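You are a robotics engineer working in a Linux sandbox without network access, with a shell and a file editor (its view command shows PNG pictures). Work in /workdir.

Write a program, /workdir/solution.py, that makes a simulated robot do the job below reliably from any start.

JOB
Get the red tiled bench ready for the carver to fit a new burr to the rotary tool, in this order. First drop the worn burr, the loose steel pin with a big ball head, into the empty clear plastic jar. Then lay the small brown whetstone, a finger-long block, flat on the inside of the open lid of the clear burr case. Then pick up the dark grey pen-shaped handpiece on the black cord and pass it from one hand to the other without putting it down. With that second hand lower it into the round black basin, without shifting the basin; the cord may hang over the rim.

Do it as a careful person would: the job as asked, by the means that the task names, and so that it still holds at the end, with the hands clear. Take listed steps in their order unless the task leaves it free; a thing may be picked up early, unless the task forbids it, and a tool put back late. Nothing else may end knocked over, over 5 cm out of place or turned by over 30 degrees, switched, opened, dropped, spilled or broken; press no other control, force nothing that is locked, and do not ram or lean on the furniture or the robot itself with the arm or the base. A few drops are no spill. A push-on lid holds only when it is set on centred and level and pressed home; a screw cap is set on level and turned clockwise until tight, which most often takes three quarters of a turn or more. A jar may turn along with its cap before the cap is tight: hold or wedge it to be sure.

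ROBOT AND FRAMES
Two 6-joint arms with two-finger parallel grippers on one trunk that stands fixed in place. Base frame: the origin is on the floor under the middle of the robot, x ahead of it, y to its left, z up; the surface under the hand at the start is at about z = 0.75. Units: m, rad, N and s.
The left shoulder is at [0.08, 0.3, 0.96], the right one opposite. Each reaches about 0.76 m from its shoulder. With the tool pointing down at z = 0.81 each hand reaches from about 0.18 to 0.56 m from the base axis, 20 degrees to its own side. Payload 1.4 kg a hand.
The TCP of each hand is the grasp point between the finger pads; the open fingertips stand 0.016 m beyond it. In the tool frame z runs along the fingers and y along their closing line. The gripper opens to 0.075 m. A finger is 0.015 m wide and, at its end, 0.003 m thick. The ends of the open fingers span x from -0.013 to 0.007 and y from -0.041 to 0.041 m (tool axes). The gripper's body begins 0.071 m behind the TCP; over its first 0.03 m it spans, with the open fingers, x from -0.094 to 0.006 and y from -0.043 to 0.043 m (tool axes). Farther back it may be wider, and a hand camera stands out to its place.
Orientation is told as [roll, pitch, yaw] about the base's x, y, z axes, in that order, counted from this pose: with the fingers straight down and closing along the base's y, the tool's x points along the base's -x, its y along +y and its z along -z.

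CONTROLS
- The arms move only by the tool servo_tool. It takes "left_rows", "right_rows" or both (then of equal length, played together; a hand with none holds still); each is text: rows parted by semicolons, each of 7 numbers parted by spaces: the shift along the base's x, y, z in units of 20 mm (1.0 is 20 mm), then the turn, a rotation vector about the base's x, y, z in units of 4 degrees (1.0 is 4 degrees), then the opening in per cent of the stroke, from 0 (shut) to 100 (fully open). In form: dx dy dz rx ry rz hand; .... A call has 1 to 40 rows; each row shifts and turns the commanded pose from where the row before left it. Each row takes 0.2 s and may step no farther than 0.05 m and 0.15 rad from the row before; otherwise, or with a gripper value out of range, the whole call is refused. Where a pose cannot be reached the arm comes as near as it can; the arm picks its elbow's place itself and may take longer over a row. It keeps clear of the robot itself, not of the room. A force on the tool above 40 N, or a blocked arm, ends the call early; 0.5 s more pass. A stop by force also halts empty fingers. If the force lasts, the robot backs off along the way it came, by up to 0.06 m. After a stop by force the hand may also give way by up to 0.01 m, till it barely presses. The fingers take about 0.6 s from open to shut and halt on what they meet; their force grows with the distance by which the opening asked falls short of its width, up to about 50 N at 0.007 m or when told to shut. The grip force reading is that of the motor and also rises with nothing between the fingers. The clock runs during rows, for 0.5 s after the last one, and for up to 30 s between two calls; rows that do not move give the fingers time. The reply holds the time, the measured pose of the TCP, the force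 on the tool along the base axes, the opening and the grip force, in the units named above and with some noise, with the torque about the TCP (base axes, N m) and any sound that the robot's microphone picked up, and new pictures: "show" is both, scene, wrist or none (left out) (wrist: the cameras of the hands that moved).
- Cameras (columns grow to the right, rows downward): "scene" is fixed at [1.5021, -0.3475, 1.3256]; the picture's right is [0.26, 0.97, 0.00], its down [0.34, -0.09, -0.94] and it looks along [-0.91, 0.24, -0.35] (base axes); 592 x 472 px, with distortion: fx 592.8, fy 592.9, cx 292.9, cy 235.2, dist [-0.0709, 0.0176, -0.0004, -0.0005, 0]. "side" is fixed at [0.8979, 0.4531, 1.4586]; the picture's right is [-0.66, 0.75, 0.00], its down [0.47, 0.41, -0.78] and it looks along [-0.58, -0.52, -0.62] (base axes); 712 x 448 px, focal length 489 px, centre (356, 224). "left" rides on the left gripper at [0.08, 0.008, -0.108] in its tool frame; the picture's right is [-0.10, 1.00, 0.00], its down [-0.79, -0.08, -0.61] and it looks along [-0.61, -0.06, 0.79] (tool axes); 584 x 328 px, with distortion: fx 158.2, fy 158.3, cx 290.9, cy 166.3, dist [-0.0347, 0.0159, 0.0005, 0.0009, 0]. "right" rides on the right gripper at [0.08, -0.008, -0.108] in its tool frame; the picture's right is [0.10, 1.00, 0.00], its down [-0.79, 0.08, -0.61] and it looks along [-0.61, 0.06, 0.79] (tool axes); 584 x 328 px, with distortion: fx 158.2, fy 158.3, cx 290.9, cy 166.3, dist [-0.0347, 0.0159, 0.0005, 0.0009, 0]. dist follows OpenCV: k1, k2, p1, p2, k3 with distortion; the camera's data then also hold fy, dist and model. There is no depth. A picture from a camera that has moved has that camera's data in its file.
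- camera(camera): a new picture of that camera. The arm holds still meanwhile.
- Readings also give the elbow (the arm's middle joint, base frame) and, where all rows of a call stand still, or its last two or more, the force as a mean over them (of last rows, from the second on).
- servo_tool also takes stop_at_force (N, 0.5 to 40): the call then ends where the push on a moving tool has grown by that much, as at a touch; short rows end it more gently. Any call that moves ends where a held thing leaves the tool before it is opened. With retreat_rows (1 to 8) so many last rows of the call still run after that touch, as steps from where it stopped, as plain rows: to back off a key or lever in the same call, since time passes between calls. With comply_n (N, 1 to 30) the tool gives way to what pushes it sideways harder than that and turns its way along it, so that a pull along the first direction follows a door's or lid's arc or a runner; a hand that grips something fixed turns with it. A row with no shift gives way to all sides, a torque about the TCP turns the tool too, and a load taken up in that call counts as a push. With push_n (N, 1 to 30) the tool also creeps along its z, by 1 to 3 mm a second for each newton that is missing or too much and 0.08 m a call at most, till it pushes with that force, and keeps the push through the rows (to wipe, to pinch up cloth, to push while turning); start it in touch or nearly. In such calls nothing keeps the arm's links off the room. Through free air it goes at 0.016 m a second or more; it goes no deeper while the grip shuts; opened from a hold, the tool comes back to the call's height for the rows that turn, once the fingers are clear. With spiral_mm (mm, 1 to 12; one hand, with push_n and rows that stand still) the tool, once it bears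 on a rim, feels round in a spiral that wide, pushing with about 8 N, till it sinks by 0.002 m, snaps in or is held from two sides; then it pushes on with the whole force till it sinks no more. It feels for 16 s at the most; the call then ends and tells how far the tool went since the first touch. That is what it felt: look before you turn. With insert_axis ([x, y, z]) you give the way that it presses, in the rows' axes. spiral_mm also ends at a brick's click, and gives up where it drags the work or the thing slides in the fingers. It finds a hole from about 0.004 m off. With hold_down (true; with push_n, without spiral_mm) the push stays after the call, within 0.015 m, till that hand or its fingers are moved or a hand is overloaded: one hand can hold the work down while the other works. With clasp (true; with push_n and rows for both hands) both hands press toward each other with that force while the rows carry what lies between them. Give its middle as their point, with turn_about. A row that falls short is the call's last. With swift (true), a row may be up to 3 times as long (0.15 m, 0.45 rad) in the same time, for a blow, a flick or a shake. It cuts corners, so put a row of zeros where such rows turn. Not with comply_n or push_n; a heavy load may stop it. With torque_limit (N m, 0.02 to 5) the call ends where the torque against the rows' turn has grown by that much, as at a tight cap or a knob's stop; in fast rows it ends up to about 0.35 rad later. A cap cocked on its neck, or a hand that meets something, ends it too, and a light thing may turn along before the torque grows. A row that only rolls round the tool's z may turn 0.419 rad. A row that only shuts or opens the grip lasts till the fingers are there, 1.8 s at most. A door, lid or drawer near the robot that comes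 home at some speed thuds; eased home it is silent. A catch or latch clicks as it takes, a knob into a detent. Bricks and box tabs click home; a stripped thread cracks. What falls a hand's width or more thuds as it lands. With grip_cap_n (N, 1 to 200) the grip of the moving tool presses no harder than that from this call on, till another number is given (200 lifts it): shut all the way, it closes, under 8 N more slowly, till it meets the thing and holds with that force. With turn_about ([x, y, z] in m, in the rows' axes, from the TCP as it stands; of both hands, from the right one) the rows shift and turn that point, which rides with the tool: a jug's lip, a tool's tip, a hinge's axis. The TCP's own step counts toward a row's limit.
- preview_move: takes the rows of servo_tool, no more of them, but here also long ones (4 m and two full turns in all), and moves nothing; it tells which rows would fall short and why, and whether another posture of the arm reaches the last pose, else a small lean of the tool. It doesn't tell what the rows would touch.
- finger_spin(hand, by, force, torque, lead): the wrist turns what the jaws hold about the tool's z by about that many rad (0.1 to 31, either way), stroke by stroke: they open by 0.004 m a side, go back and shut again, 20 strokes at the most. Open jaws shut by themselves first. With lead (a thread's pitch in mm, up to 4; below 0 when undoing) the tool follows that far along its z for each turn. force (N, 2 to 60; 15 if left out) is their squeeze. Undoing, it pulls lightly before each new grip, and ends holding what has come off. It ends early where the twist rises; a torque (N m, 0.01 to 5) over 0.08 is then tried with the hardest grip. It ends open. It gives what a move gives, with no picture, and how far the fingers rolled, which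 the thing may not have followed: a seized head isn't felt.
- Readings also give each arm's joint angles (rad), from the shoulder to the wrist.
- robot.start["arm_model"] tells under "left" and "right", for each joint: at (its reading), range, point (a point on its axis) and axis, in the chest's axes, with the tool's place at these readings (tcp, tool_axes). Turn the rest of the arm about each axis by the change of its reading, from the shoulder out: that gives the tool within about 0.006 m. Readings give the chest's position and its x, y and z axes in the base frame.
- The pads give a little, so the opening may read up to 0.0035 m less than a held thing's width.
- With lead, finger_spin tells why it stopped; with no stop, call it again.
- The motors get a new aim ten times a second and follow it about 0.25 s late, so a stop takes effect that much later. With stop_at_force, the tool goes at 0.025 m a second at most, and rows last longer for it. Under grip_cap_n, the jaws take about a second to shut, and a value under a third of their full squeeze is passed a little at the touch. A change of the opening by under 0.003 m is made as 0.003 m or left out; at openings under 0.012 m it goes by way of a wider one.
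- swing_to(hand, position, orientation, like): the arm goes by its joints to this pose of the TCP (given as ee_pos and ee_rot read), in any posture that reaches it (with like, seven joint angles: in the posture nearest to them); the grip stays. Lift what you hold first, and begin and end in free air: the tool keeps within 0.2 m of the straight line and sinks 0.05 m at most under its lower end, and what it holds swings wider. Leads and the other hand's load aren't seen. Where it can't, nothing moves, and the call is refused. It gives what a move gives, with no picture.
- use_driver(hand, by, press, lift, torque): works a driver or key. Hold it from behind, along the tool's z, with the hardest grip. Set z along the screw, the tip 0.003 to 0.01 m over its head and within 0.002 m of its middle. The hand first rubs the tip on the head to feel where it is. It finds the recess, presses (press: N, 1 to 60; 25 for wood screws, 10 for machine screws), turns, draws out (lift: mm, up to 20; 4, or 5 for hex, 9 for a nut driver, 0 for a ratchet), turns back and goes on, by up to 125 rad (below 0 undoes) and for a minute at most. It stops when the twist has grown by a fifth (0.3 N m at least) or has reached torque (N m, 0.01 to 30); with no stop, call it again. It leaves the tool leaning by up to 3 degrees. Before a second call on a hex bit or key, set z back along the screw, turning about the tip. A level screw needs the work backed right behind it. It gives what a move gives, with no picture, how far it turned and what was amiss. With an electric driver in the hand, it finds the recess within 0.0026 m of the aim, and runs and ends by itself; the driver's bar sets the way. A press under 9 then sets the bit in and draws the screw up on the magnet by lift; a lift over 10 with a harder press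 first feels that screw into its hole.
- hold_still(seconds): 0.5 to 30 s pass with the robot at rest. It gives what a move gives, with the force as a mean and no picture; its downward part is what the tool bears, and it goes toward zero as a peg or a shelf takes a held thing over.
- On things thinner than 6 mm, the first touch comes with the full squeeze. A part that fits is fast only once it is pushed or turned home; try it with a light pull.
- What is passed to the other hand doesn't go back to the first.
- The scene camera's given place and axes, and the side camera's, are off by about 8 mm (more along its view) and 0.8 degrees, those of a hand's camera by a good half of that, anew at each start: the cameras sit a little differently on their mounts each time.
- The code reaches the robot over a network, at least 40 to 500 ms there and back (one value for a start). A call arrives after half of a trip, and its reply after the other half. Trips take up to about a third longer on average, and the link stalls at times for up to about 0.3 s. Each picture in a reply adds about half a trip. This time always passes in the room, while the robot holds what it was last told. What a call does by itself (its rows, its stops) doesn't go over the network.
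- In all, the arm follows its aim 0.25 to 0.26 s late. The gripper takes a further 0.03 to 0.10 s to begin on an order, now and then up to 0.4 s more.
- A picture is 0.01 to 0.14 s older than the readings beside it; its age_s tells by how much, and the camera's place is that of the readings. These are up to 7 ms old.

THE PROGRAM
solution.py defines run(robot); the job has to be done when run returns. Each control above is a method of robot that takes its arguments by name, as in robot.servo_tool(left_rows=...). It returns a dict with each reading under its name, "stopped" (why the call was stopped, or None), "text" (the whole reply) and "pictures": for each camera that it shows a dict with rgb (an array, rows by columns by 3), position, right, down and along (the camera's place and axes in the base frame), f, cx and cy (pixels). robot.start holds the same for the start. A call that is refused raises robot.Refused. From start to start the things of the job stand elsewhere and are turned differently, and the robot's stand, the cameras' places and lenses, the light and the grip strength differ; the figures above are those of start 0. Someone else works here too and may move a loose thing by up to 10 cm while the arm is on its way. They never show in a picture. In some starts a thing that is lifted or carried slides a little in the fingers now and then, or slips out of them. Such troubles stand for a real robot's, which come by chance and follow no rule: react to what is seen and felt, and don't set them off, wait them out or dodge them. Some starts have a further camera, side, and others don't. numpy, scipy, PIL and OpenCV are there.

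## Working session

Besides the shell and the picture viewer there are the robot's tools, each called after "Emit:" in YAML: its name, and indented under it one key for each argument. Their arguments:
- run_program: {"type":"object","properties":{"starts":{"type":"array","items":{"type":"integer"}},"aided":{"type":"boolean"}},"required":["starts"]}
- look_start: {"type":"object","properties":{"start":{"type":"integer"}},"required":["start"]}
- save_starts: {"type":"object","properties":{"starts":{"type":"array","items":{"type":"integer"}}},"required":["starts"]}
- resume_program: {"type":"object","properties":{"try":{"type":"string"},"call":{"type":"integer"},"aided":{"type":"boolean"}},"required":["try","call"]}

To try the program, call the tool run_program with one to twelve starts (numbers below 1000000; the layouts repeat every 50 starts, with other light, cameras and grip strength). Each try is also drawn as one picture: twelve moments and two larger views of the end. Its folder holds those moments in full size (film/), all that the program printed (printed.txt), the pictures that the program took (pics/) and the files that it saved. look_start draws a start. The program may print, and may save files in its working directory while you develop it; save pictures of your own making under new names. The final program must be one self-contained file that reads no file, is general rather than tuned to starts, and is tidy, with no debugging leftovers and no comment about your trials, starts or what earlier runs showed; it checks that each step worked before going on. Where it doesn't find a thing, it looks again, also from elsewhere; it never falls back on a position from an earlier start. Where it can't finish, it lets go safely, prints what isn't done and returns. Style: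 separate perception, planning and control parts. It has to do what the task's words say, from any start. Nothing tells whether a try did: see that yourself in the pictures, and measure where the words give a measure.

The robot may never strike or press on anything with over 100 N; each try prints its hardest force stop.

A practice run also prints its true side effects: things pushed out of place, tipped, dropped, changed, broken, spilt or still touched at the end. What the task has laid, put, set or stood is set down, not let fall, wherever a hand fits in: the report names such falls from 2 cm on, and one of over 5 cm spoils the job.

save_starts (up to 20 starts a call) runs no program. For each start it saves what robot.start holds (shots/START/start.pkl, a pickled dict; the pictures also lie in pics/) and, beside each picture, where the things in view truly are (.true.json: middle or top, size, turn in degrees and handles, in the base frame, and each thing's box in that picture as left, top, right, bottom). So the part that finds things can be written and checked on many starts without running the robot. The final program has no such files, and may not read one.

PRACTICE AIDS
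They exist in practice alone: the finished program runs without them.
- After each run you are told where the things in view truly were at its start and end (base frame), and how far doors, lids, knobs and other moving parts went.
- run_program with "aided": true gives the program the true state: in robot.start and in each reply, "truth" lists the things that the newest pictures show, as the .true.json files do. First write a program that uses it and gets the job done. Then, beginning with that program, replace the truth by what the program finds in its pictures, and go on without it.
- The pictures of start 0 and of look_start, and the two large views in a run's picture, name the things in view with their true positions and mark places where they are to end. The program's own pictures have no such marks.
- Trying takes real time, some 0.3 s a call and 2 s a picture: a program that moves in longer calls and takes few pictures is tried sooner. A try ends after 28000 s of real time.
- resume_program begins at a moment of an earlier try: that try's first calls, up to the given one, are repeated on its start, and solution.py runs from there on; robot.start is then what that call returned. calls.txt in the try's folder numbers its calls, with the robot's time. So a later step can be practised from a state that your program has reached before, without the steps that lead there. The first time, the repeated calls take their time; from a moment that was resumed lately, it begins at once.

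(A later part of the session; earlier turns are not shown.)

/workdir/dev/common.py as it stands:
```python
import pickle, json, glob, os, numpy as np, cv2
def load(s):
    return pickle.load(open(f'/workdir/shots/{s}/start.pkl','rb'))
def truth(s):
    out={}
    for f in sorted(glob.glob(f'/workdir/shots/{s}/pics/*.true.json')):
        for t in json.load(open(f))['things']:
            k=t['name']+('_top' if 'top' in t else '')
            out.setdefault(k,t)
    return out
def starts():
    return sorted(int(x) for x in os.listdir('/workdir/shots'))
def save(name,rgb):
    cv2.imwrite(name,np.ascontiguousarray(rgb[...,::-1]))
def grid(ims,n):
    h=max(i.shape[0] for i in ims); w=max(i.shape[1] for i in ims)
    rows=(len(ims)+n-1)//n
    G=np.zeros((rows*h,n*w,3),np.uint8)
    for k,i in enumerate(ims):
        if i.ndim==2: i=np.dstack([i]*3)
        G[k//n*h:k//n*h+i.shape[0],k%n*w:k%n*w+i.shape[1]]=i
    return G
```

View /workdir/dev/g1.png

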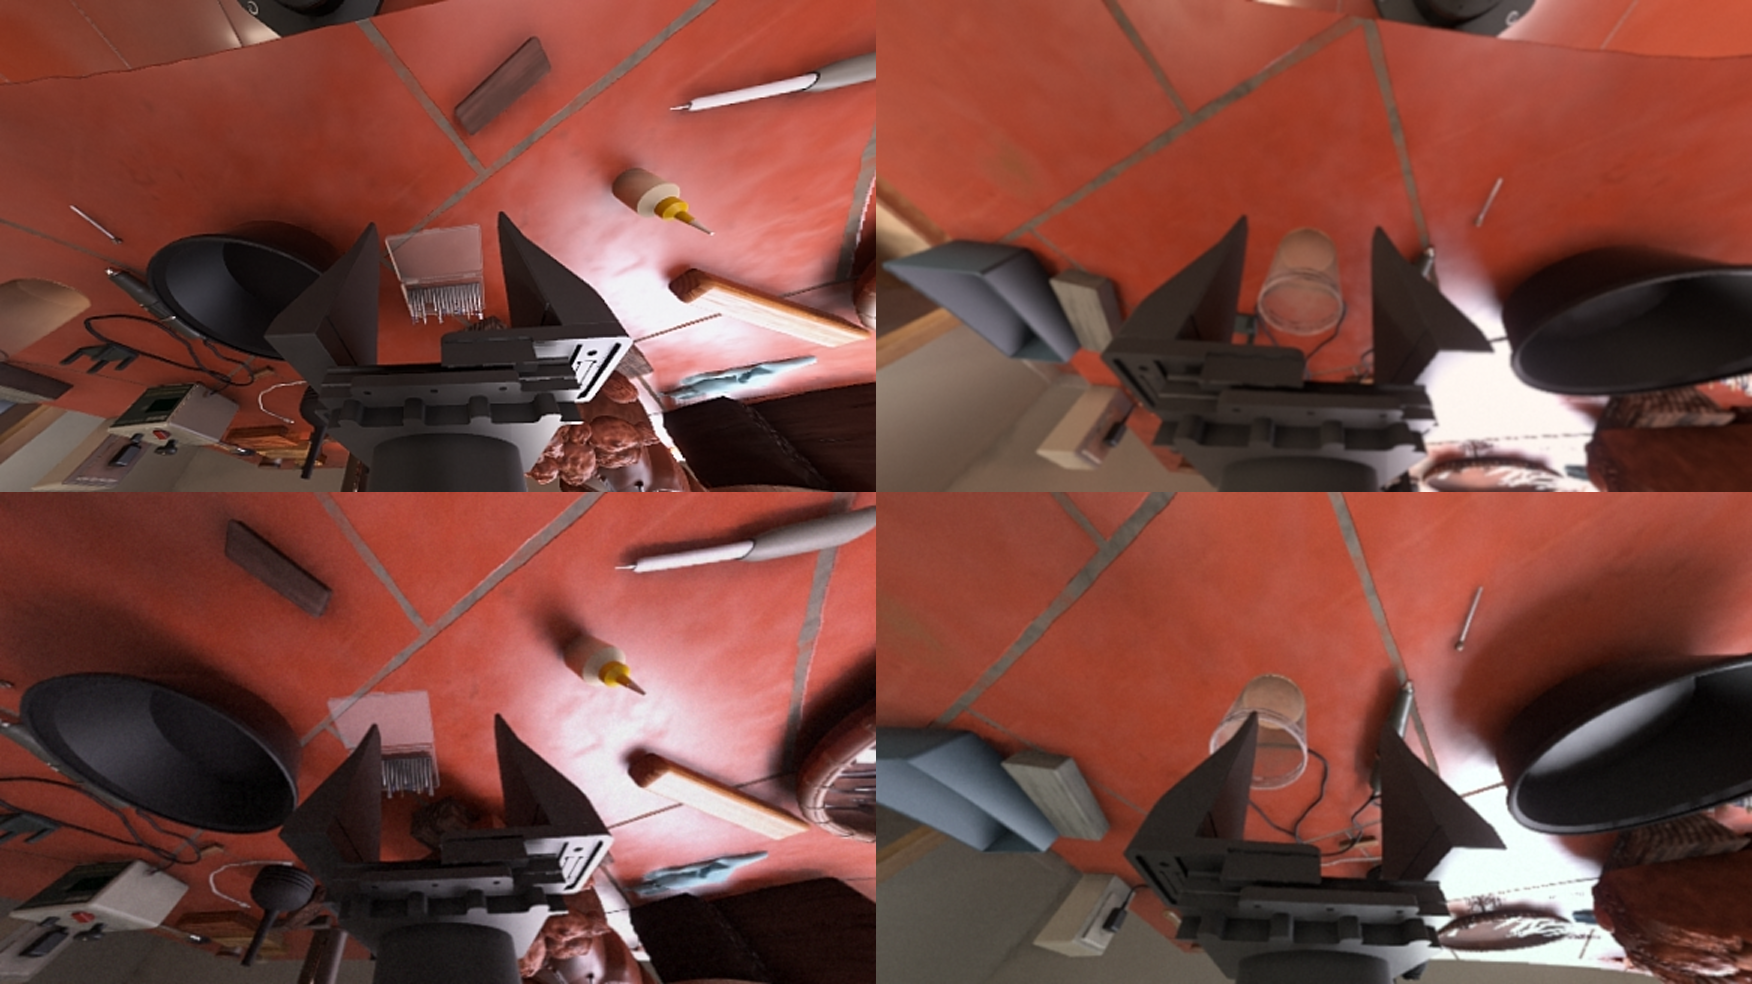

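View /workdir/dev/g2.png

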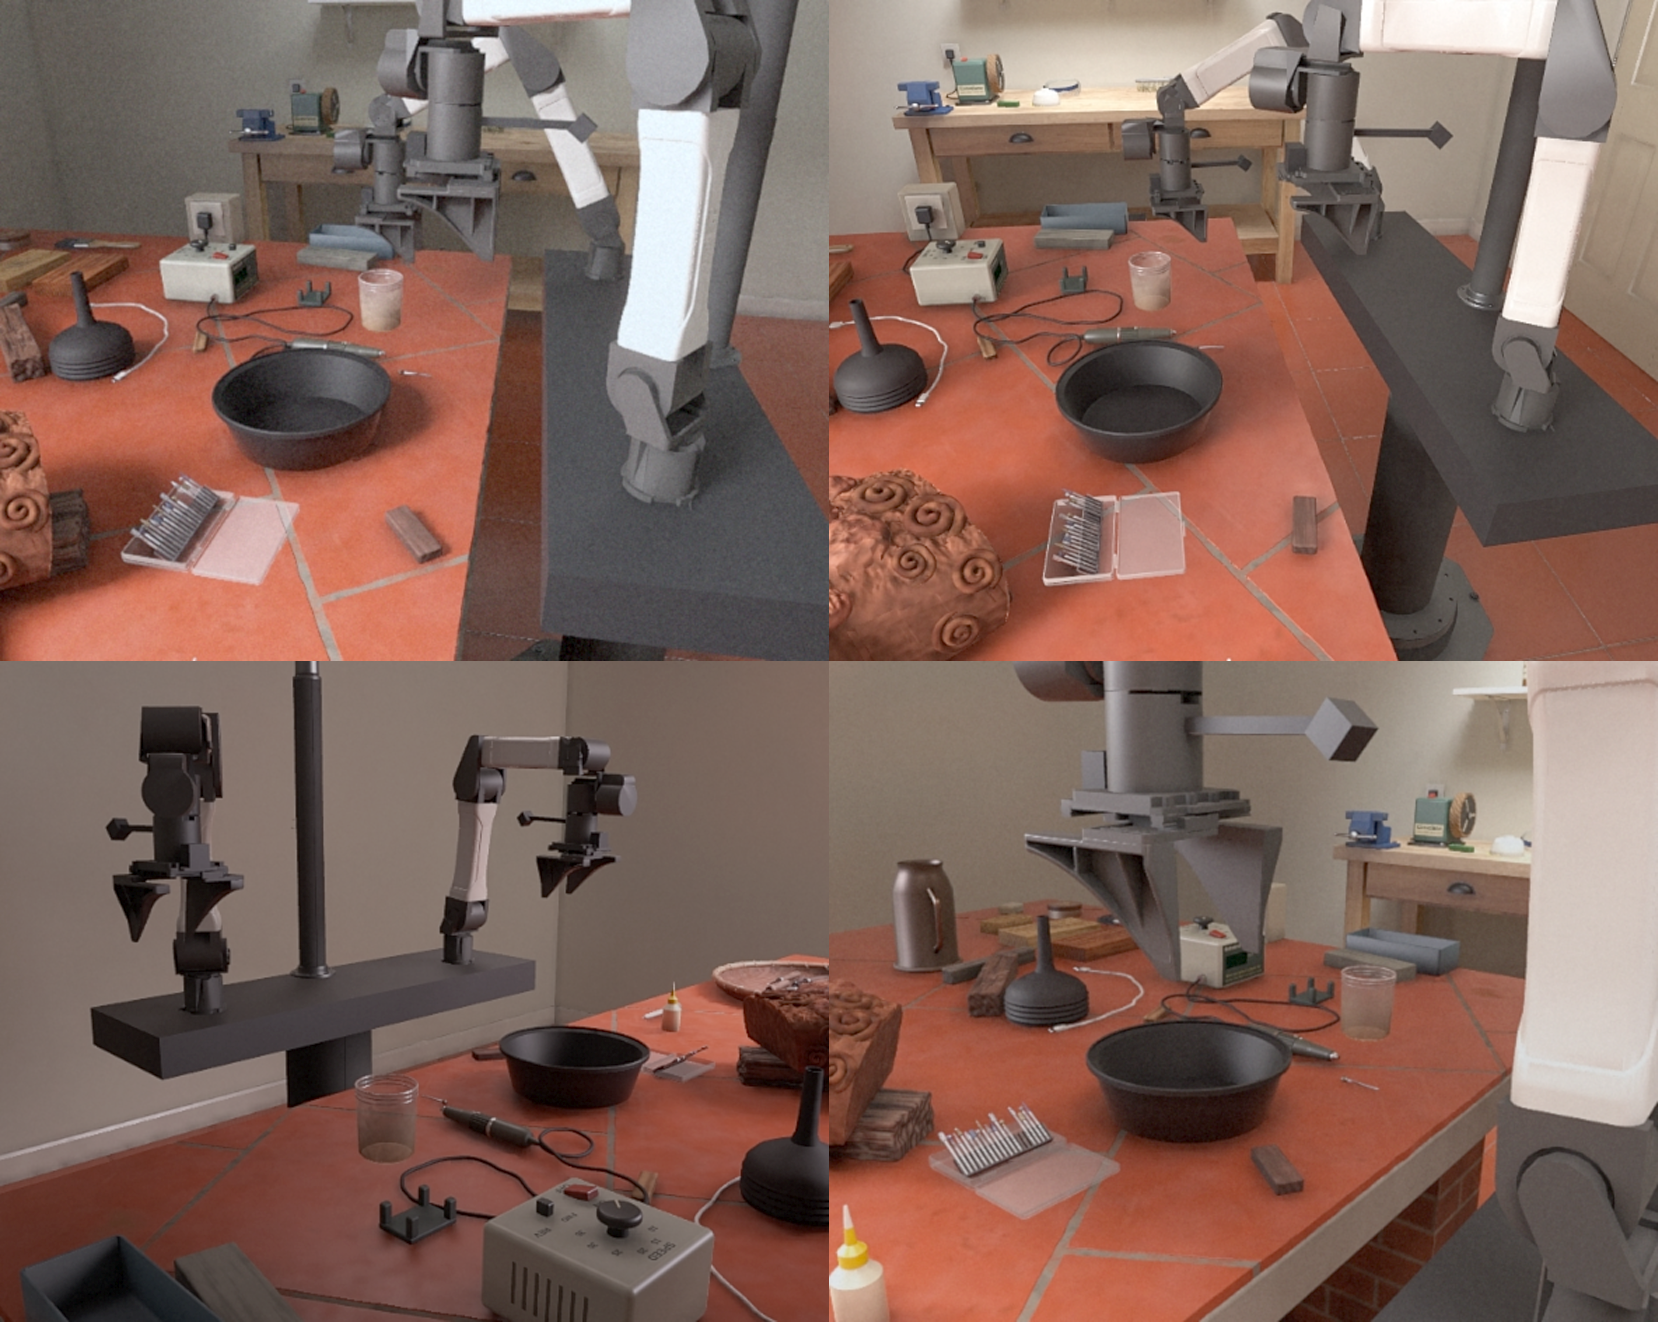

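```bash
cd /workdir/dev; python3 -c "
import json
for c in ('left','right'):
  for t in json.load(open(f'../shots/1/pics/000_{c}.true.json'))['things']:
    if 'box' in t: print(c,t['name'],t['centre'],t.get('size'),t.get('yaw'),t.get('tilt'),t['box'])
"
cat >> common.py <<'E'
from scipy.spatial.transform import Rotation as Rot
def camR(p): return np.column_stack([p['right'],p['down'],p['along']])
def proj(p,X,R=None,C=None):
    R=camR(p) if R is None else R; C=np.asarray(p['position']) if C is None else C
    Y=(np.asarray(X,float)-C)@R
    x=Y[...,0]/Y[...,2]; y=Y[...,1]/Y[...,2]
    k1,k2,p1,p2,k3=p.get('dist',[0]*5)
    r2=x*x+y*y; s=1+k1*r2+k2*r2*r2+k3*r2**3
    xd=x*s+2*p1*x*y+p2*(r2+2*x*x); yd=y*s+p1*(r2+2*y*y)+2*p2*x*y
    return np.stack([p['cx']+p['f']*xd,p['cy']+p.get('fy',p['f'])*yd],-1)
def ortho(p,x0,x1,y0,y1,res=0.001,z=0.75,R=None,C=None):
    xs=np.arange(x0,x1,res); ys=np.arange(y0,y1,res)
    X=np.stack(list(np.meshgrid(xs,ys,indexing='ij'))+[np.full((len(xs),len(ys)),z)],-1)
    uv=proj(p,X,R,C).astype(np.float32)
    R=camR(p) if R is None else R; C=np.asarray(p['position']) if C is None else C
    Y=(X-C)@R
    bad=(Y[...,2]<=0)|(np.hypot(Y[...,0],Y[...,1])>2.3*Y[...,2])
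    uv[bad]=-10
    return cv2.remap(p['rgb'],uv[...,0],uv[...,1],cv2.INTER_CUBIC)
E
python3 -c "
from common import *
ims=[]
for s in (1,5,28):
  d=load(s);t=truth(s)
  for c in ('right','left'):
    y0=-0.5 if c=='right' else -0.15
    o=ortho(d['pictures'][c],0.2,0.65,y0,y0+0.7)
    for k,v in t.items():
        P=v.get('centre',v.get('top'))
        if k in('round burr','small whetstone','plastic jar_top','burr case lid_top','rotary handpiece','black rubber basin_top','glue bottle'):
            cv2.drawMarker(o,(int((P[1]-y0)*1000),int((P[0]-0.2)*1000)),(0,255,0),cv2.MARKER_CROSS,10)
    ims.append(o)
save('g1.png',grid(ims,2))
"
```

```text
left round burr [0.406, -0.12, 0.753] [0.007, 0.007, 0.052] -90.0 87 [47, 137, 82, 163]
left small whetstone [0.344, 0.361, 0.757] [0.078, 0.028, 0.014] -59.0 0 [303, 24, 368, 91]
left rotary handpiece [0.54, -0.16, 0.763] [0.029, 0.027, 0.156] -90.0 91 [69, 178, 137, 228]
left plastic jar [0.5, -0.3, 0.797] [0.076, 0.074, 0.094] -90.0 0 [-140, 185, 61, 263]
left burr case lid [0.513, 0.28, 0.753] None None None [257, 149, 322, 189]
left burr rack [0.58, 0.28, 0.762] None None None [271, 188, 321, 203]
left drum burr [0.59, 0.3, 0.77] [0.004, 0.004, 0.042] -90.0 54 [303, 191, 308, 210]
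left cone burr [0.593, 0.312, 0.772] [0.004, 0.004, 0.051] -90.0 54 [309, 191, 313, 214]
left drum burr [0.593, 0.271, 0.772] [0.004, 0.004, 0.051] -90.0 54 [291, 193, 295, 215]
left drum burr [0.593, 0.329, 0.772] [0.004, 0.004, 0.051] -90.0 54 [317, 190, 322, 213]
right round burr [0.406, -0.12, 0.753] [0.007, 0.007, 0.052] -90.0 87 [398, 118, 417, 150]
right rotary handpiece [0.54, -0.16, 0.763] [0.029, 0.027, 0.156] -90.0 91 [359, 162, 373, 185]
right plastic jar [0.5, -0.3, 0.797] [0.076, 0.074, 0.094] -90.0 0 [255, 152, 311, 223]
right burr case lid [0.513, 0.28, 0.753] None None None [664, 208, 690, 221]
right drum burr [0.593, 0.329, 0.772] [0.004, 0.004, 0.051] -90.0 54 [577, 249, 586, 264]
```

View /workdir/dev/g1.png

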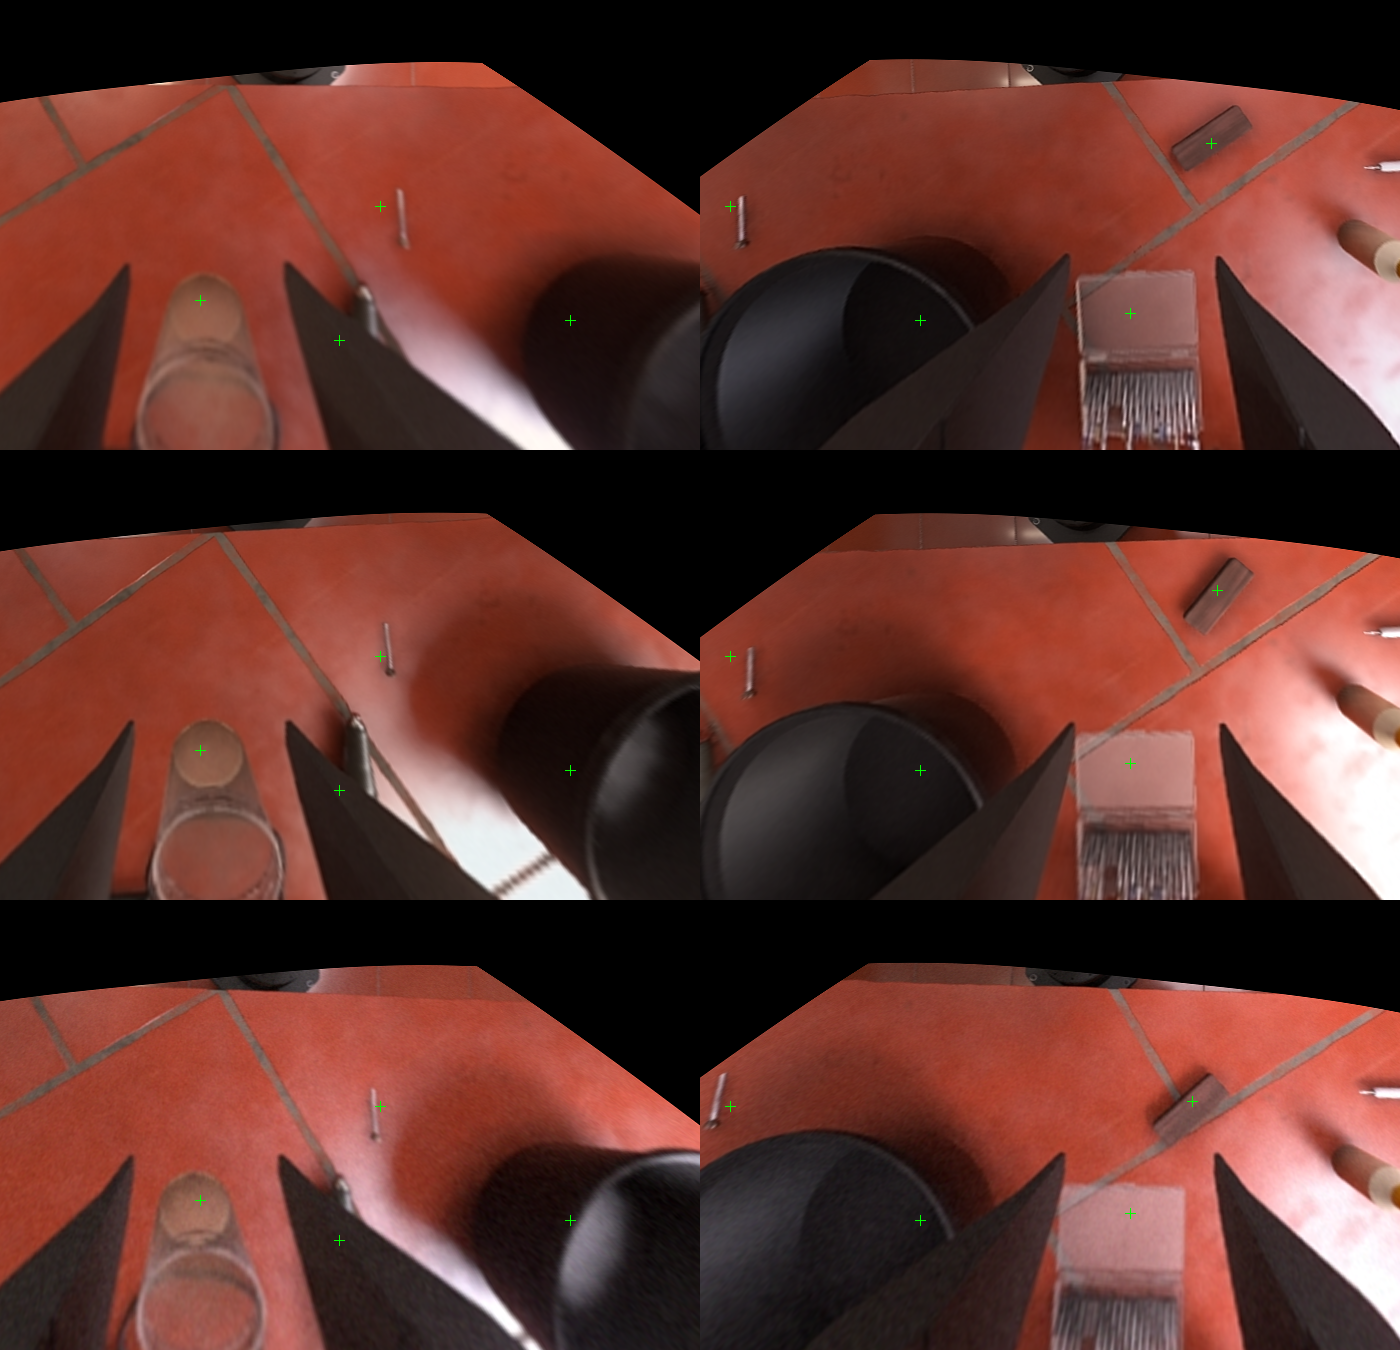

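```bash
cd /workdir; cat > dev/base.py <<'E'
import numpy as np, pickle, time
from scipy.spatial.transform import Rotation as Rot
DOWN=np.diag([-1.,1.,-1.])
def orient(roll=0,pitch=0,yaw=0):
    return Rot.from_euler('xyz',[roll,pitch,yaw],degrees=True).as_matrix()@DOWN
class Rec:
    def __init__(s,robot):
        s.r=robot; s.log=[('start',{},robot.start)]; s.last=robot.start; s.Refused=robot.Refused; s.start=robot.start
    def __getattr__(s,n):
        f=getattr(s.r,n)
        def g(**k):
            out=f(**k); s.log.append((n,k,out))
            if 'left_ee_pos' in out: s.last=out
            return out
        return g
    def dump(s): pickle.dump(s.log,open('log.pkl','wb'))
class A:
    def __init__(s,r,side):
        s.r=r; s.side=side; s.cp=s.pos(); s.cR=s.rot(); s.grip=100
    def pos(s): return np.array(s.r.last[s.side+'_ee_pos'])
    def rot(s): return Rot.from_euler('xyz',s.r.last[s.side+'_ee_rot']).as_matrix()@DOWN
    def rows(s,dp,dr,step=0.03,pad=0):
        n=int(max(1,np.ceil(np.linalg.norm(dp)/step),np.ceil(np.linalg.norm(dr)/0.12)))
        row=' '.join('%.4f'%v for v in [*(dp/n/0.02),*(np.degrees(dr)/n/4),s.grip])
        return ';'.join([row]*n+['0 0 0 0 0 0 %.2f'%s.grip]*pad)
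    def go(s,p,R=None,step=0.03,pad=1,**k):
        p=np.array(p,float); R=s.cR if R is None else R
        dp=p-s.cp; dr=Rot.from_matrix(R@s.cR.T).as_rotvec()
        out=s.r.servo_tool(**{s.side+'_rows':s.rows(dp,dr,step,pad)},**k)
        s.cp=p; s.cR=R
        s.rep(out)
        return out
    def rep(s,out):
        print(s.side,'t',out['time_s'],'cmd',s.cp.round(3),'err mm',((s.pos()-s.cp)*1000).round(1),'deg',np.degrees(Rot.from_matrix(s.rot()@s.cR.T).as_rotvec()).round(1),'F',out[s.side+'_wrist_force'],'op',out[s.side+'_opening'],out[s.side+'_grip_force'],out['stopped'] or '')
def where(r,name):
    for n,k,o in reversed(r.log):
        for t in o.get('truth',[]) if isinstance(o.get('truth',[]),list) else sum([v if isinstance(v,list) else v['things'] for v in o['truth'].values()],[]):
            if t['name']==name: return t
E
cat dev/base.py > solution.py; cat >> solution.py <<'E'
def run(robot):
    r=Rec(robot)
    try:
        print(type(robot.start['truth']), str(robot.start['truth'])[:300])
        R=A(r,'right'); L=A(r,'left')
        for i in range(3): o=R.go(R.cp)
        print(o['text'])
        print(r.preview_move(right_rows='10 0 0 0 0 0 100')['text'])
        for p,e in [((0.33,-0.2,0.95),(0,0,0)),((0.40,-0.2,0.95),(0,0,0)),((0.45,-0.25,0.95),(0,15,0)),((0.42,-0.12,0.88),(0,0,0)),((0.41,-0.12,0.82),(0,0,0)),((0.41,-0.12,0.79),(0,0,0)),((0.41,-0.12,0.90),(0,0,0)),((0.47,-0.3,0.90),(0,0,0)),((0.50,-0.3,0.88),(0,0,0)),((0.50,-0.16,0.90),(0,-5,0)),((0.54,-0.16,0.82),(0,-10,0)),((0.50,-0.16,0.90),(0,0,45)),((0.50,-0.16,0.90),(0,0,-45)),((0.45,-0.12,0.92),(30,0,0)),((0.35,-0.3,0.95),(0,0,0))]:
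            o=R.go(p,orient(*e),show='wrist')
        print(o['text'])
        for p,e in [((0.33,0.25,0.95),(0,0,0)),((0.42,0.25,0.95),(0,0,0)),((0.47,0.25,0.95),(0,15,0)),((0.36,0.36,0.87),(0,0,30)),((0.344,0.36,0.81),(0,0,-59)),((0.40,0.28,0.90),(0,0,-90)),((0.51,0.28,0.88),(0,0,-90)),((0.51,0.28,0.88),(0,0,0)),((0.51,0.28,0.88),(0,0,90)),((0.48,0.1,0.92),(0,0,0))]:
            o=L.go(p,orient(*e),show='wrist')
        # touch tests
        R.go((0.35,-0.25,0.80),orient())
        R.grip=30; R.go(R.cp,pad=3,show='wrist')
        R.go((0.35,-0.25,0.78))
        for z in np.arange(0.776,0.752,-0.002):
            R.go((0.35,-0.25,z),pad=0)
        R.go(R.cp,show='both')
        R.go((0.35,-0.25,0.79))
        o=R.go((0.35,-0.25,0.75),step=0.005,stop_at_force=5); print(o['text'])
        for i in range(2): o=R.go(R.cp)
        R.grip=0; R.go(R.cp+[0,0,0.05],pad=4,show='wrist')
        o=r.camera(camera='scene'); print(o['text'], o.keys())
    finally:
        r.dump()
E
```

```text
(no output)
```

Emit:
run_program:
  starts: [1]
  aided: true

```text
start 1: the program ran to its end; ended at 97 s after 52 calls; force stops 0; side effects: none; picture: runs/003_start1/film.png
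truly, at the start (base frame, m): round burr middle [0.406, -0.12, 0.753], turned -90.0 degrees; plastic jar top [0.5, -0.3, 0.753], turned -90.0 degrees; small whetstone middle [0.344, 0.361, 0.757], turned -59.0 degrees; burr case lid top [0.513, 0.28, 0.754], turned -90.0 degrees; rotary handpiece middle [0.54, -0.16, 0.763], turned -90.0 degrees; black rubber basin top [0.52, 0.07, 0.754], turned -90.0 degrees; plastic jar middle [0.5, -0.3, 0.797], turned -90.0 degrees; burr case lid middle [0.513, 0.28, 0.753], turned to 180.0 degrees (shut 0.0, open 180.0); burr rack middle [0.58, 0.28, 0.762], turned to 38.7 degrees (shut 0.0, open 75.0); needle burr middle [0.593, 0.289, 0.772], turned -90.0 degrees; drum burr middle [0.59, 0.3, 0.77], turned -90.0 degrees; cone burr middle [0.593, 0.312, 0.772], turned -90.0 degrees; ball burr middle [0.591, 0.324, 0.771], turned -90.0 degrees; ball burr middle [0.589, 0.265, 0.769], turned -90.0 degrees; drum burr middle [0.593, 0.271, 0.772], turned -90.0 degrees; drum burr middle [0.593, 0.329, 0.772], turned -90.0 degrees
truly, at the end (base frame, m): round burr middle [0.406, -0.12, 0.753], turned -90.0 degrees; plastic jar top [0.5, -0.3, 0.753], turned -90.0 degrees; small whetstone middle [0.344, 0.361, 0.757], turned -59.0 degrees; burr case lid top [0.513, 0.28, 0.754], turned -90.0 degrees; rotary handpiece middle [0.54, -0.16, 0.763], turned -90.0 degrees; black rubber basin top [0.52, 0.07, 0.754], turned -90.0 degrees; black rubber basin middle [0.52, 0.07, 0.786], turned -90.0 degrees; plastic jar middle [0.5, -0.3, 0.797], turned -90.0 degrees; collet ring middle [0.541, -0.16, 0.763], turned to 0.0 degrees (shut 0.0, open 60.0); needle burr middle [0.593, 0.231, 0.772], turned -90.0 degrees; ball burr middle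 [0.592, 0.237, 0.771], turned -90.0 degrees; drum burr middle [0.589, 0.242, 0.769], turned -90.0 degrees; burr case lid middle [0.513, 0.28, 0.753], turned to 180.0 degrees (shut 0.0, open 180.0); flame burr middle [0.593, 0.248, 0.772], turned -90.0 degrees; ball burr middle [0.589, 0.265, 0.769], turned -90.0 degrees; drum burr middle [0.593, 0.271, 0.772], turned -90.0 degrees
truly, parts that move: burr case lid turns from 0 (shut) to 180 (open) degrees: 180 at the start, 180 to 180 on the way, 180 at the end; burr rack turns from 0 (shut) to 75 (open) degrees: 38.7 at the start, 38.7 to 38.7 on the way, 38.7 at the end; collet ring turns from 0 (shut) to 60 (open) degrees: 0 at the start, 0 to 0 on the way, 0 at the end
 op 0.0225 0.1 
right t 81.7 cmd [ 0.35 -0.25  0.76] err mm [-23.6  28.3   7.8] deg [ 0.1 -8.7  0.1] F [-1.5, -1.3, 7.9] op 0.0225 0.1 
right t 82.8 cmd [ 0.35  -0.25   0.758] err mm [-23.5  28.4   9.7] deg [ 0.1 -8.7  0.1] F [-1.9, -1.2, 9.8] op 0.0225 0.1 
right t 83.9 cmd [ 0.35  -0.25   0.756] err mm [-23.4  28.   11.4] deg [ 0.1 -8.7  0.1] F [-2.9, -2.1, 10.9] op 0.0225 0.1 
right t 85.0 cmd [ 0.35  -0.25   0.754] err mm [-23.5  28.4  13.3] deg [ 0.1 -8.7  0.2] F [-2.8, -1.1, 13.7] op 0.0225 0.0 
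right t 86.1 cmd [ 0.35  -0.25   0.752] err mm [-23.7  28.1  14.9] deg [ 0.1 -8.7  0.2] F [-2.6, -1.3, 14.6] op 0.0225 0.0 
right t 87.4 cmd [ 0.35  -0.25   0.752] err mm [-23.7  28.1  14.9] deg [ 0.1 -8.7  0.2] F [-2.3, -1.9, 15.7] op 0.0225 0.1 
right t 89.2 cmd [ 0.35 -0.25  0.79] err mm [-32.6  26.   -6.8] deg [-0.3 -7.1  0.2] F [0.5, 0.2, -2.3] op 0.0227 0.1 
right t 91.6 cmd [ 0.35 -0.25  0.75] err mm [-23.9  28.3  18.8] deg [ 0.2 -8.7  0.1] F [1.2, 1.2, 0.5] op 0.0227 0.0 stopped in row 7 (right hand): the force on the tool changed by as much as was asked; the commanded pose now lies on the row's line, as far along as the tool got
time_s: 91.6
left_ee_pos: [0.4487, 0.0999, 0.925]
left_ee_rot: [0.0, -0.183, 0.009]
left_wrist_force: [-0.5, 0.7, 0.4]
left_moment: [0.03, 0.01, 0.0]
left_opening: 0.075
left_grip_force: 0.2
left_joint angles: [0.463, 0.672, 0.0, 1.127, 1.178, 1.655, 0.464]
left_elbow: [0.2249, 0.2181, 1.1671]
right_ee_pos: [0.3261, -0.2217, 0.7688]
right_ee_rot: [0.004, -0.152, 0.002]
right_wrist_force: [1.2, 1.2, 0.5]
right_moment: [0.0, 0.09, 0.0]
right_opening: 0.0227
right_grip_force: 0.0
right_joint angles: [0.267, 0.387, 0.0, 2.286, 0.321, 1.607, 0.262]
right_elbow: [0.1749, -0.268, 1.2049]
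right joints allow a turn about the tool's z of: [1.745, -2.443]
chest position: [0.0001, -0.0001, 0.9599]
chest axes: [[1.0, 0.0, 0.0], [0.0, 1.0, 0.0], [0.0, 0.0, 1.0]]
stopped in row 7 (right hand): the force on the tool changed by as much as was asked; the commanded pose now lies on the row's line, as far along as the tool got
right t 92.8 cmd [ 0.35 -0.25  0.75] err mm [-26.7  27.7  18.9] deg [ 0.  -8.2  0.2] F [-1.5, -0.2, -0.3] op 0.0227 0.1 
right t 94.1 cmd [ 0.35 -0.25  0.75] err mm [-26.7  27.7  18.9] deg [ 0.  -8.2  0.2] F [-1.2, -0.2, -0.4] op 0.0227 0.1 
right t 96.2 cmd [ 0.35 -0.25  0.8 ] err mm [-28.9  26.5  15. ] deg [-0.1 -7.6  0.1] F [0.3, 0.1, -0.5] op 0.0 42.3 
taken dict_keys(['stopped', 'text', 'taken', 'truth', 'pictures'])
```

```bash
cd /workdir; ls runs/003_start1 runs/003_start1/film; cut -c1-330 runs/003_start1/printed.txt | grep -v -e '^left_' -e '^right_' -e '^chest' | head -56; head -5 runs/003_start1/calls.txt | cut -c1-200
```

```text
runs/003_start1:
calls.txt
film
film.png
log.pkl
pics
printed.txt
solution.py

runs/003_start1/film:
00_0s.png
01_12s.png
02_17s.png
03_32s.png
04_38s.png
05_50s.png
06_58s.png
07_72s.png
08_77s.png
09_87s.png
10_93s.png
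11_97s.png
<class 'list'> [{'name': 'round burr', 'centre': [0.406, -0.12, 0.753], 'size': [0.007, 0.007, 0.052], 'yaw': -90.0, 'tilt': 87, 'foot_top_z': [0.747, 0.758]}, {'name': 'plastic jar', 'top': [0.5, -0.3, 0.753], 'size': [0.044, 0.044], 'yaw': -90.0}, {'name': 'small whetstone', 'centre': [0.344, 0.361, 0.757], 'siz
right t 1.1 cmd [ 0.398 -0.299  0.885] err mm [0.1 0.2 0. ] deg [0. 0. 0.] F [0.6, 0.3, 0.3] op 0.075 0.1 
right t 2.4 cmd [ 0.398 -0.299  0.885] err mm [0.1 0.2 0. ] deg [0. 0. 0.] F [0.5, -0.4, -0.2] op 0.075 0.1 
right t 3.6 cmd [ 0.398 -0.299  0.885] err mm [0.1 0.2 0. ] deg [0. 0. 0.] F [-0.2, 0.6, 0.1] op 0.075 0.1 
time_s: 3.6
right joints allow a turn about the tool's z of: [2.094, -2.094]
right hand would fall short: row 1 (row 1: joint 4 at its end (1 is at the shoulder); short by 0.075 m and 0.0 rad; no clear posture reaches the last pose from here; it does with the tool turned by [0.367, -0.367, 0.0] rad about the base axes)
right t 6.1 cmd [ 0.33 -0.2   0.95] err mm [ 0.9  0.5 -1.6] deg [0.1 0.2 0.2] F [3.3, 0.4, 0.2] op 0.075 0.0 
right t 8.0 cmd [ 0.4  -0.2   0.95] err mm [-2.1  1.9  1.4] deg [ 0.3 -0.5  0. ] F [-5.6, -0.5, -1.2] op 0.075 0.0 
right t 9.4 cmd [ 0.45 -0.25  0.95] err mm [-21.6  28.8   1. ] deg [ -0.1 -10.4   0. ] F [-7.2, -0.7, -2.1] op 0.075 0.0 
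right t 11.8 cmd [ 0.42 -0.12  0.88] err mm [-29.3  28.5  -2.6] deg [ 0.  -7.5  0. ] F [6.6, 3.1, -0.8] op 0.075 0.1 
right t 13.7 cmd [ 0.41 -0.12  0.82] err mm [-25.2  28.8   4.1] deg [ 0.7 -8.5 -0.1] F [0.9, -0.9, 1.3] op 0.075 0.1 
right t 15.2 cmd [ 0.41 -0.12  0.79] err mm [-25.6  28.9   3.8] deg [ 0.6 -8.4 -0.1] F [0.2, -0.4, 0.9] op 0.075 0.0 
right t 17.2 cmd [ 0.41 -0.12  0.9 ] err mm [-29.4  25.9  -8.3] deg [-0.2 -7.1 -0. ] F [0.5, 0.4, -1.2] op 0.075 0.1 
right t 20.0 cmd [ 0.47 -0.3   0.9 ] err mm [-27.3  25.9   0.6] deg [-0.3 -8.6 -0.2] F [-2.7, 0.3, -0.3] op 0.075 0.0 
right t 21.6 cmd [ 0.5  -0.3   0.88] err mm [-27.8  27.2   0.5] deg [-0.3 -8.7 -0.2] F [-7.4, 0.5, -0.6] op 0.075 0.0 
right t 23.9 cmd [ 0.5  -0.16  0.9 ] err mm [-29.1  27.7   1.5] deg [ 0.6 -8.5  0.3] F [-5.4, -2.8, -1.2] op 0.075 0.1 
right t 25.7 cmd [ 0.54 -0.16  0.82] err mm [-25.6  32.6   6. ] deg [ 0.7 -8.8 -0. ] F [-0.6, 0.3, 0.8] op 0.075 0.0 
right t 28.3 cmd [ 0.5  -0.16  0.9 ] err mm [-27.   24.7  -5.8] deg [ 5.3 -5.5 -0.4] F [-0.1, -0.9, -0.2] op 0.075 0.0 
right t 32.4 cmd [ 0.5  -0.16  0.9 ] err mm [-28.5  29.9  -6.7] deg [-5.9 -5.1  0.7] F [3.2, 2.0, -0.8] op 0.075 0.1 
right t 35.2 cmd [ 0.45 -0.12  0.92] err mm [-27.9  28.   -6.6] deg [-0.7 -6.3 -4.5] F [6.4, 2.5, 0.8] op 0.075 0.1 
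right t 37.9 cmd [ 0.35 -0.3   0.95] err mm [-23.   30.   -1.8] deg [ 0.2 -8.4  0. ] F [3.5, 1.5, 0.3] op 0.075 0.1 
time_s: 37.9
right joints allow a turn about the tool's z of: [2.094, -2.269]
left t 39.9 cmd [0.33 0.25 0.95] err mm [ 3.3 -0.3 -2.5] deg [ 0.2 -0.2 -0.3] F [4.4, -0.1, 1.0] op 0.075 0.1 
left t 41.7 cmd [0.42 0.25 0.95] err mm [-1.6 -0.7  1.8] deg [ 0.1 -0.6 -0.1] F [-5.7, 1.4, -2.0] op 0.075 0.0 
left t 43.2 cmd [0.47 0.25 0.95] err mm [-33.4   0.    2.5] deg [  0.2 -10.2   0.2] F [-7.0, 0.6, -2.0] op 0.075 0.0 
left t 45.6 cmd [0.36 0.36 0.87] err mm [-32.   -1.9  -0.9] deg [ 4.8 -8.1 -0.5] F [4.2, 1.1, 0.4] op 0.075 0.1 
left t 49.7 cmd [0.344 0.36  0.81 ] err mm [-30.6   2.1   2.5] deg [-8.1 -5.5  0.3] F [0.4, 0.3, 1.5] op 0.075 0.0 
left t 52.0 cmd [0.4  0.28 0.9 ] err mm [-34.2   2.4   0.3] deg [-9.6 -0.4  0.5] F [-4.0, 0.8, -1.4] op 0.075 0.1 
left t 54.0 cmd [0.51 0.28 0.88] err mm [-35.3  -1.3   2.6] deg [-9.6 -0.6  0.3] F [-5.3, 0.2, -1.2] op 0.075 0.1 
left t 58.0 cmd [0.51 0.28 0.88] err mm [-33.2  -2.2   2.5] deg [-0.2 -9.9 -0.8] F [-4.1, 0.3, -0.8] op 0.075 0.0 
left t 62.1 cmd [0.51 0.28 0.88] err mm [-32.2  -2.1  -0.4] deg [ 9.8  0.2 -0.2] F [4.3, -0.2, 0.5] op 0.075 0.1 
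left t 66.1 cmd [0.48 0.1  0.92] err mm [-32.1   0.1   4.6] deg [  0.2 -10.4   0.5] F [-5.2, 3.2, -2.3] op 0.075 0.0 
right t 68.5 cmd [ 0.35 -0.25  0.8 ] err mm [-24.4  28.3   1.8] deg [ 0.6 -8.9  0. ] F [-0.2, -0.5, 2.1] op 0.075 0.0 
right t 70.6 cmd [ 0.35 -0.25  0.8 ] err mm [-25.2  27.7   0.5] deg [ 0.1 -8.7  0.1] F [-1.4, -2.0, 1.0] op 0.0227 0.0 
right t 72.1 cmd [ 0.35 -0.25  0.78] err mm [-24.3  27.9   1.6] deg [ 0.1 -8.6  0.1] F [0.2, -0.6, 1.5] op 0.0227 0.1 
right t 73.2 cmd [ 0.35  -0.25   0.776] err mm [-23.5  28.1   1.5] deg [ 0.1 -8.7  0.1] F [0.9, 0.2, 1.2] op 0.0227 0.0 
right t 74.3 cmd [ 0.35  -0.25   0.774] err mm [-23.9  28.1   1.7] deg [ 0.1 -8.7  0.1] F [0.3, -0.8, 1.5] op 0.0227 0.0 
right t 75.3 cmd [ 0.35  -0.25   0.772] err mm [-24.7  27.8   1.6] deg [ 0.1 -8.6  0.1] F [0.0, 0.0, 1.2] op 0.0227 0.1 
right t 76.4 cmd [ 0.35 -0.25  0.77] err mm [-24.7  28.    1.2] deg [ 0.1 -8.5  0.1] F [-0.2, -0.3, 2.6] op 0.0227 0.2 
right t 77.5 cmd [ 0.35  -0.25   0.768] err mm [-24.   28.1   1.6] deg [ 0.1 -8.7  0.1] F [0.7, -0.5, 1.3] op 0.0227 0.1 
right t 78.5 cmd [ 0.35  -0.25   0.766] err mm [-23.5  28.2   2.2] deg [ 0.1 -8.7  0.1] F [-1.2, -0.2, 4.7] op 0.0225 0.1 
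right t 79.6 cmd [ 0.35  -0.25   0.764] err mm [-23.4  28.1   4.1] deg [ 0.1 -8.7  0.1] F [-0.6, -0.5, 4.5] op 0.0225 0.0 
right t 80.7 cmd [ 0.35  -0.25   0.762] err mm [-23.4  27.9   5.9] deg [ 0.1 -8.7  0.1] F [-0.8, -1.1, 6.9] op 0.0225 0.1 
right t 81.7 cmd [ 0.35 -0.25  0.76] err mm [-23.6  28.3   7.8] deg [ 0.1 -8.7  0.1] F [-1.5, -1.3, 7.9] op 0.0225 0.1 
right t 82.8 cmd [ 0.35  -0.25   0.758] err mm [-23.5  28.4   9.7] deg [ 0.1 -8.7  0.1] F [-1.9, -1.2, 9.8] op 0.0225 0.1 
right t 83.9 cmd [ 0.35  -0.25   0.756] err mm [-23.4  28.   11.4] deg [ 0.1 -8.7  0.1] F [-2.9, -2.1, 10.9] op 0.0225 0.1 
right t 85.0 cmd [ 0.35  -0.25   0.754] err mm [-23.5  28.4  13.3] deg [ 0.1 -8.7  0.2] F [-2.8, -1.1, 13.7] op 0.0225 0.0 
right t 86.1 cmd [ 0.35  -0.25   0.752] err mm [-23.7  28.1  14.9] deg [ 0.1 -8.7  0.2] F [-2.6, -1.3, 14.6] op 0.0225 0.0 
right t 87.4 cmd [ 0.35  -0.25   0.752] err mm [-23.7  28.1  14.9] deg [ 0.1 -8.7  0.2] F [-2.3, -1.9, 15.7] op 0.0225 0.1 
right t 89.2 cmd [ 0.35 -0.25  0.79] err mm [-32.6  26.   -6.8] deg [-0.3 -7.1  0.2] F [0.5, 0.2, -2.3] op 0.0227 0.1 
right t 91.6 cmd [ 0.35 -0.25  0.75] err mm [-23.9  28.3  18.8] deg [ 0.2 -8.7  0.1] F [1.2, 1.2, 0.5] op 0.0227 0.0 stopped in row 7 (right hand): the force on the tool changed by as much as was asked; the commanded pose now lies on the row's line, as far along as the tool got
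time_s: 91.6
right joints allow a turn about the tool's z of: [1.745, -2.443]
stopped in row 7 (right hand): the force on the tool changed by as much as was asked; the commanded pose now lies on the row's line, as far along as the tool got
1 1.1 s servo_tool
2 2.4 s servo_tool
3 3.6 s servo_tool
4 4.0 s preview_move
5 6.1 s servo_tool
```

```bash
cd /workdir/dev; python3 -c "
from common import *
L=pickle.load(open('../runs/003_start1/log.pkl','rb'))
print(L[7][2]['text'][-600:]); print([k for k in L[7][2]])
print([t for t in L[9][2]['truth'] if 'box' in t or 'boxes' in t][:3], L[9][2]['truth'][:2])
ims=[]
for i,(n,k,o) in enumerate(L):
    if i and 'right' in o.get('pictures',{}):
        im=o['pictures']['right']['rgb'].copy(); cv2.putText(im,str(i),(5,20),0,0.7,(255,255,0),2); ims.append(im)
print(len(ims)); save('g1.png',grid([ims[i] for i in (0,1,3,4,5,7,8,9,10,11,15,17)],3))
ims=[]
for i,(n,k,o) in enumerate(L):
    if i and 'left' in o.get('pictures',{}):
        im=o['pictures']['left']['rgb'].copy(); cv2.putText(im,str(i),(5,20),0,0.7,(255,255,0),2); ims.append(im)
save('g2.png',grid([ims[i] for i in (0,1,3,4,5,6,7,8,9)],3))
"
```

```text
os: [0.4284, -0.2212, 0.951]
right_ee_rot: [-0.002, 0.08, 0.0]
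right_wrist_force: [-7.2, -0.7, -2.1]
right_moment: [0.0, -0.27, 0.0]
right_opening: 0.075
right_grip_force: 0.0
right_joint angles: [0.183, 0.686, 0.0, 1.033, 1.501, 1.557, 0.183]
right_elbow: [0.2439, -0.2659, 1.1641]
right hand out of reach, approached as far as the arm can: row 2 (row 2: joint 4 at its end (1 is at the shoulder); short by 0.015 m and 0.052 rad)
right joints allow a turn about the tool's z of: [1.92, -2.269]
chest position: [0.0001, -0.0001, 0.9599]
chest axes: [[1.0, 0.0, 0.0], [0.0, 1.0, 0.0], [0.0, 0.0, 1.0]]
['stopped', 'text', 'time_s', 'left_ee_pos', 'left_ee_rot', 'left_wrist_force', 'left_moment', 'left_opening', 'left_grip_force', 'left_joint angles', 'left_elbow', 'right_ee_pos', 'right_ee_rot', 'right_wrist_force', 'right_moment', 'right_opening', 'right_grip_force', 'right_joint angles', 'right_elbow', 'right hand out of reach, approached as far as the arm can', "right joints allow a turn about the tool's z of", 'chest position', 'chest axes', 'truth', 'pictures']
[] [{'name': 'round burr', 'centre': [0.406, -0.12, 0.753], 'size': [0.007, 0.007, 0.052], 'yaw': -90.0, 'tilt': 87, 'foot_top_z': [0.747, 0.758]}, {'name': 'plastic jar', 'top': [0.5, -0.3, 0.753], 'size': [0.044, 0.044], 'yaw': -90.0}]
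18
```

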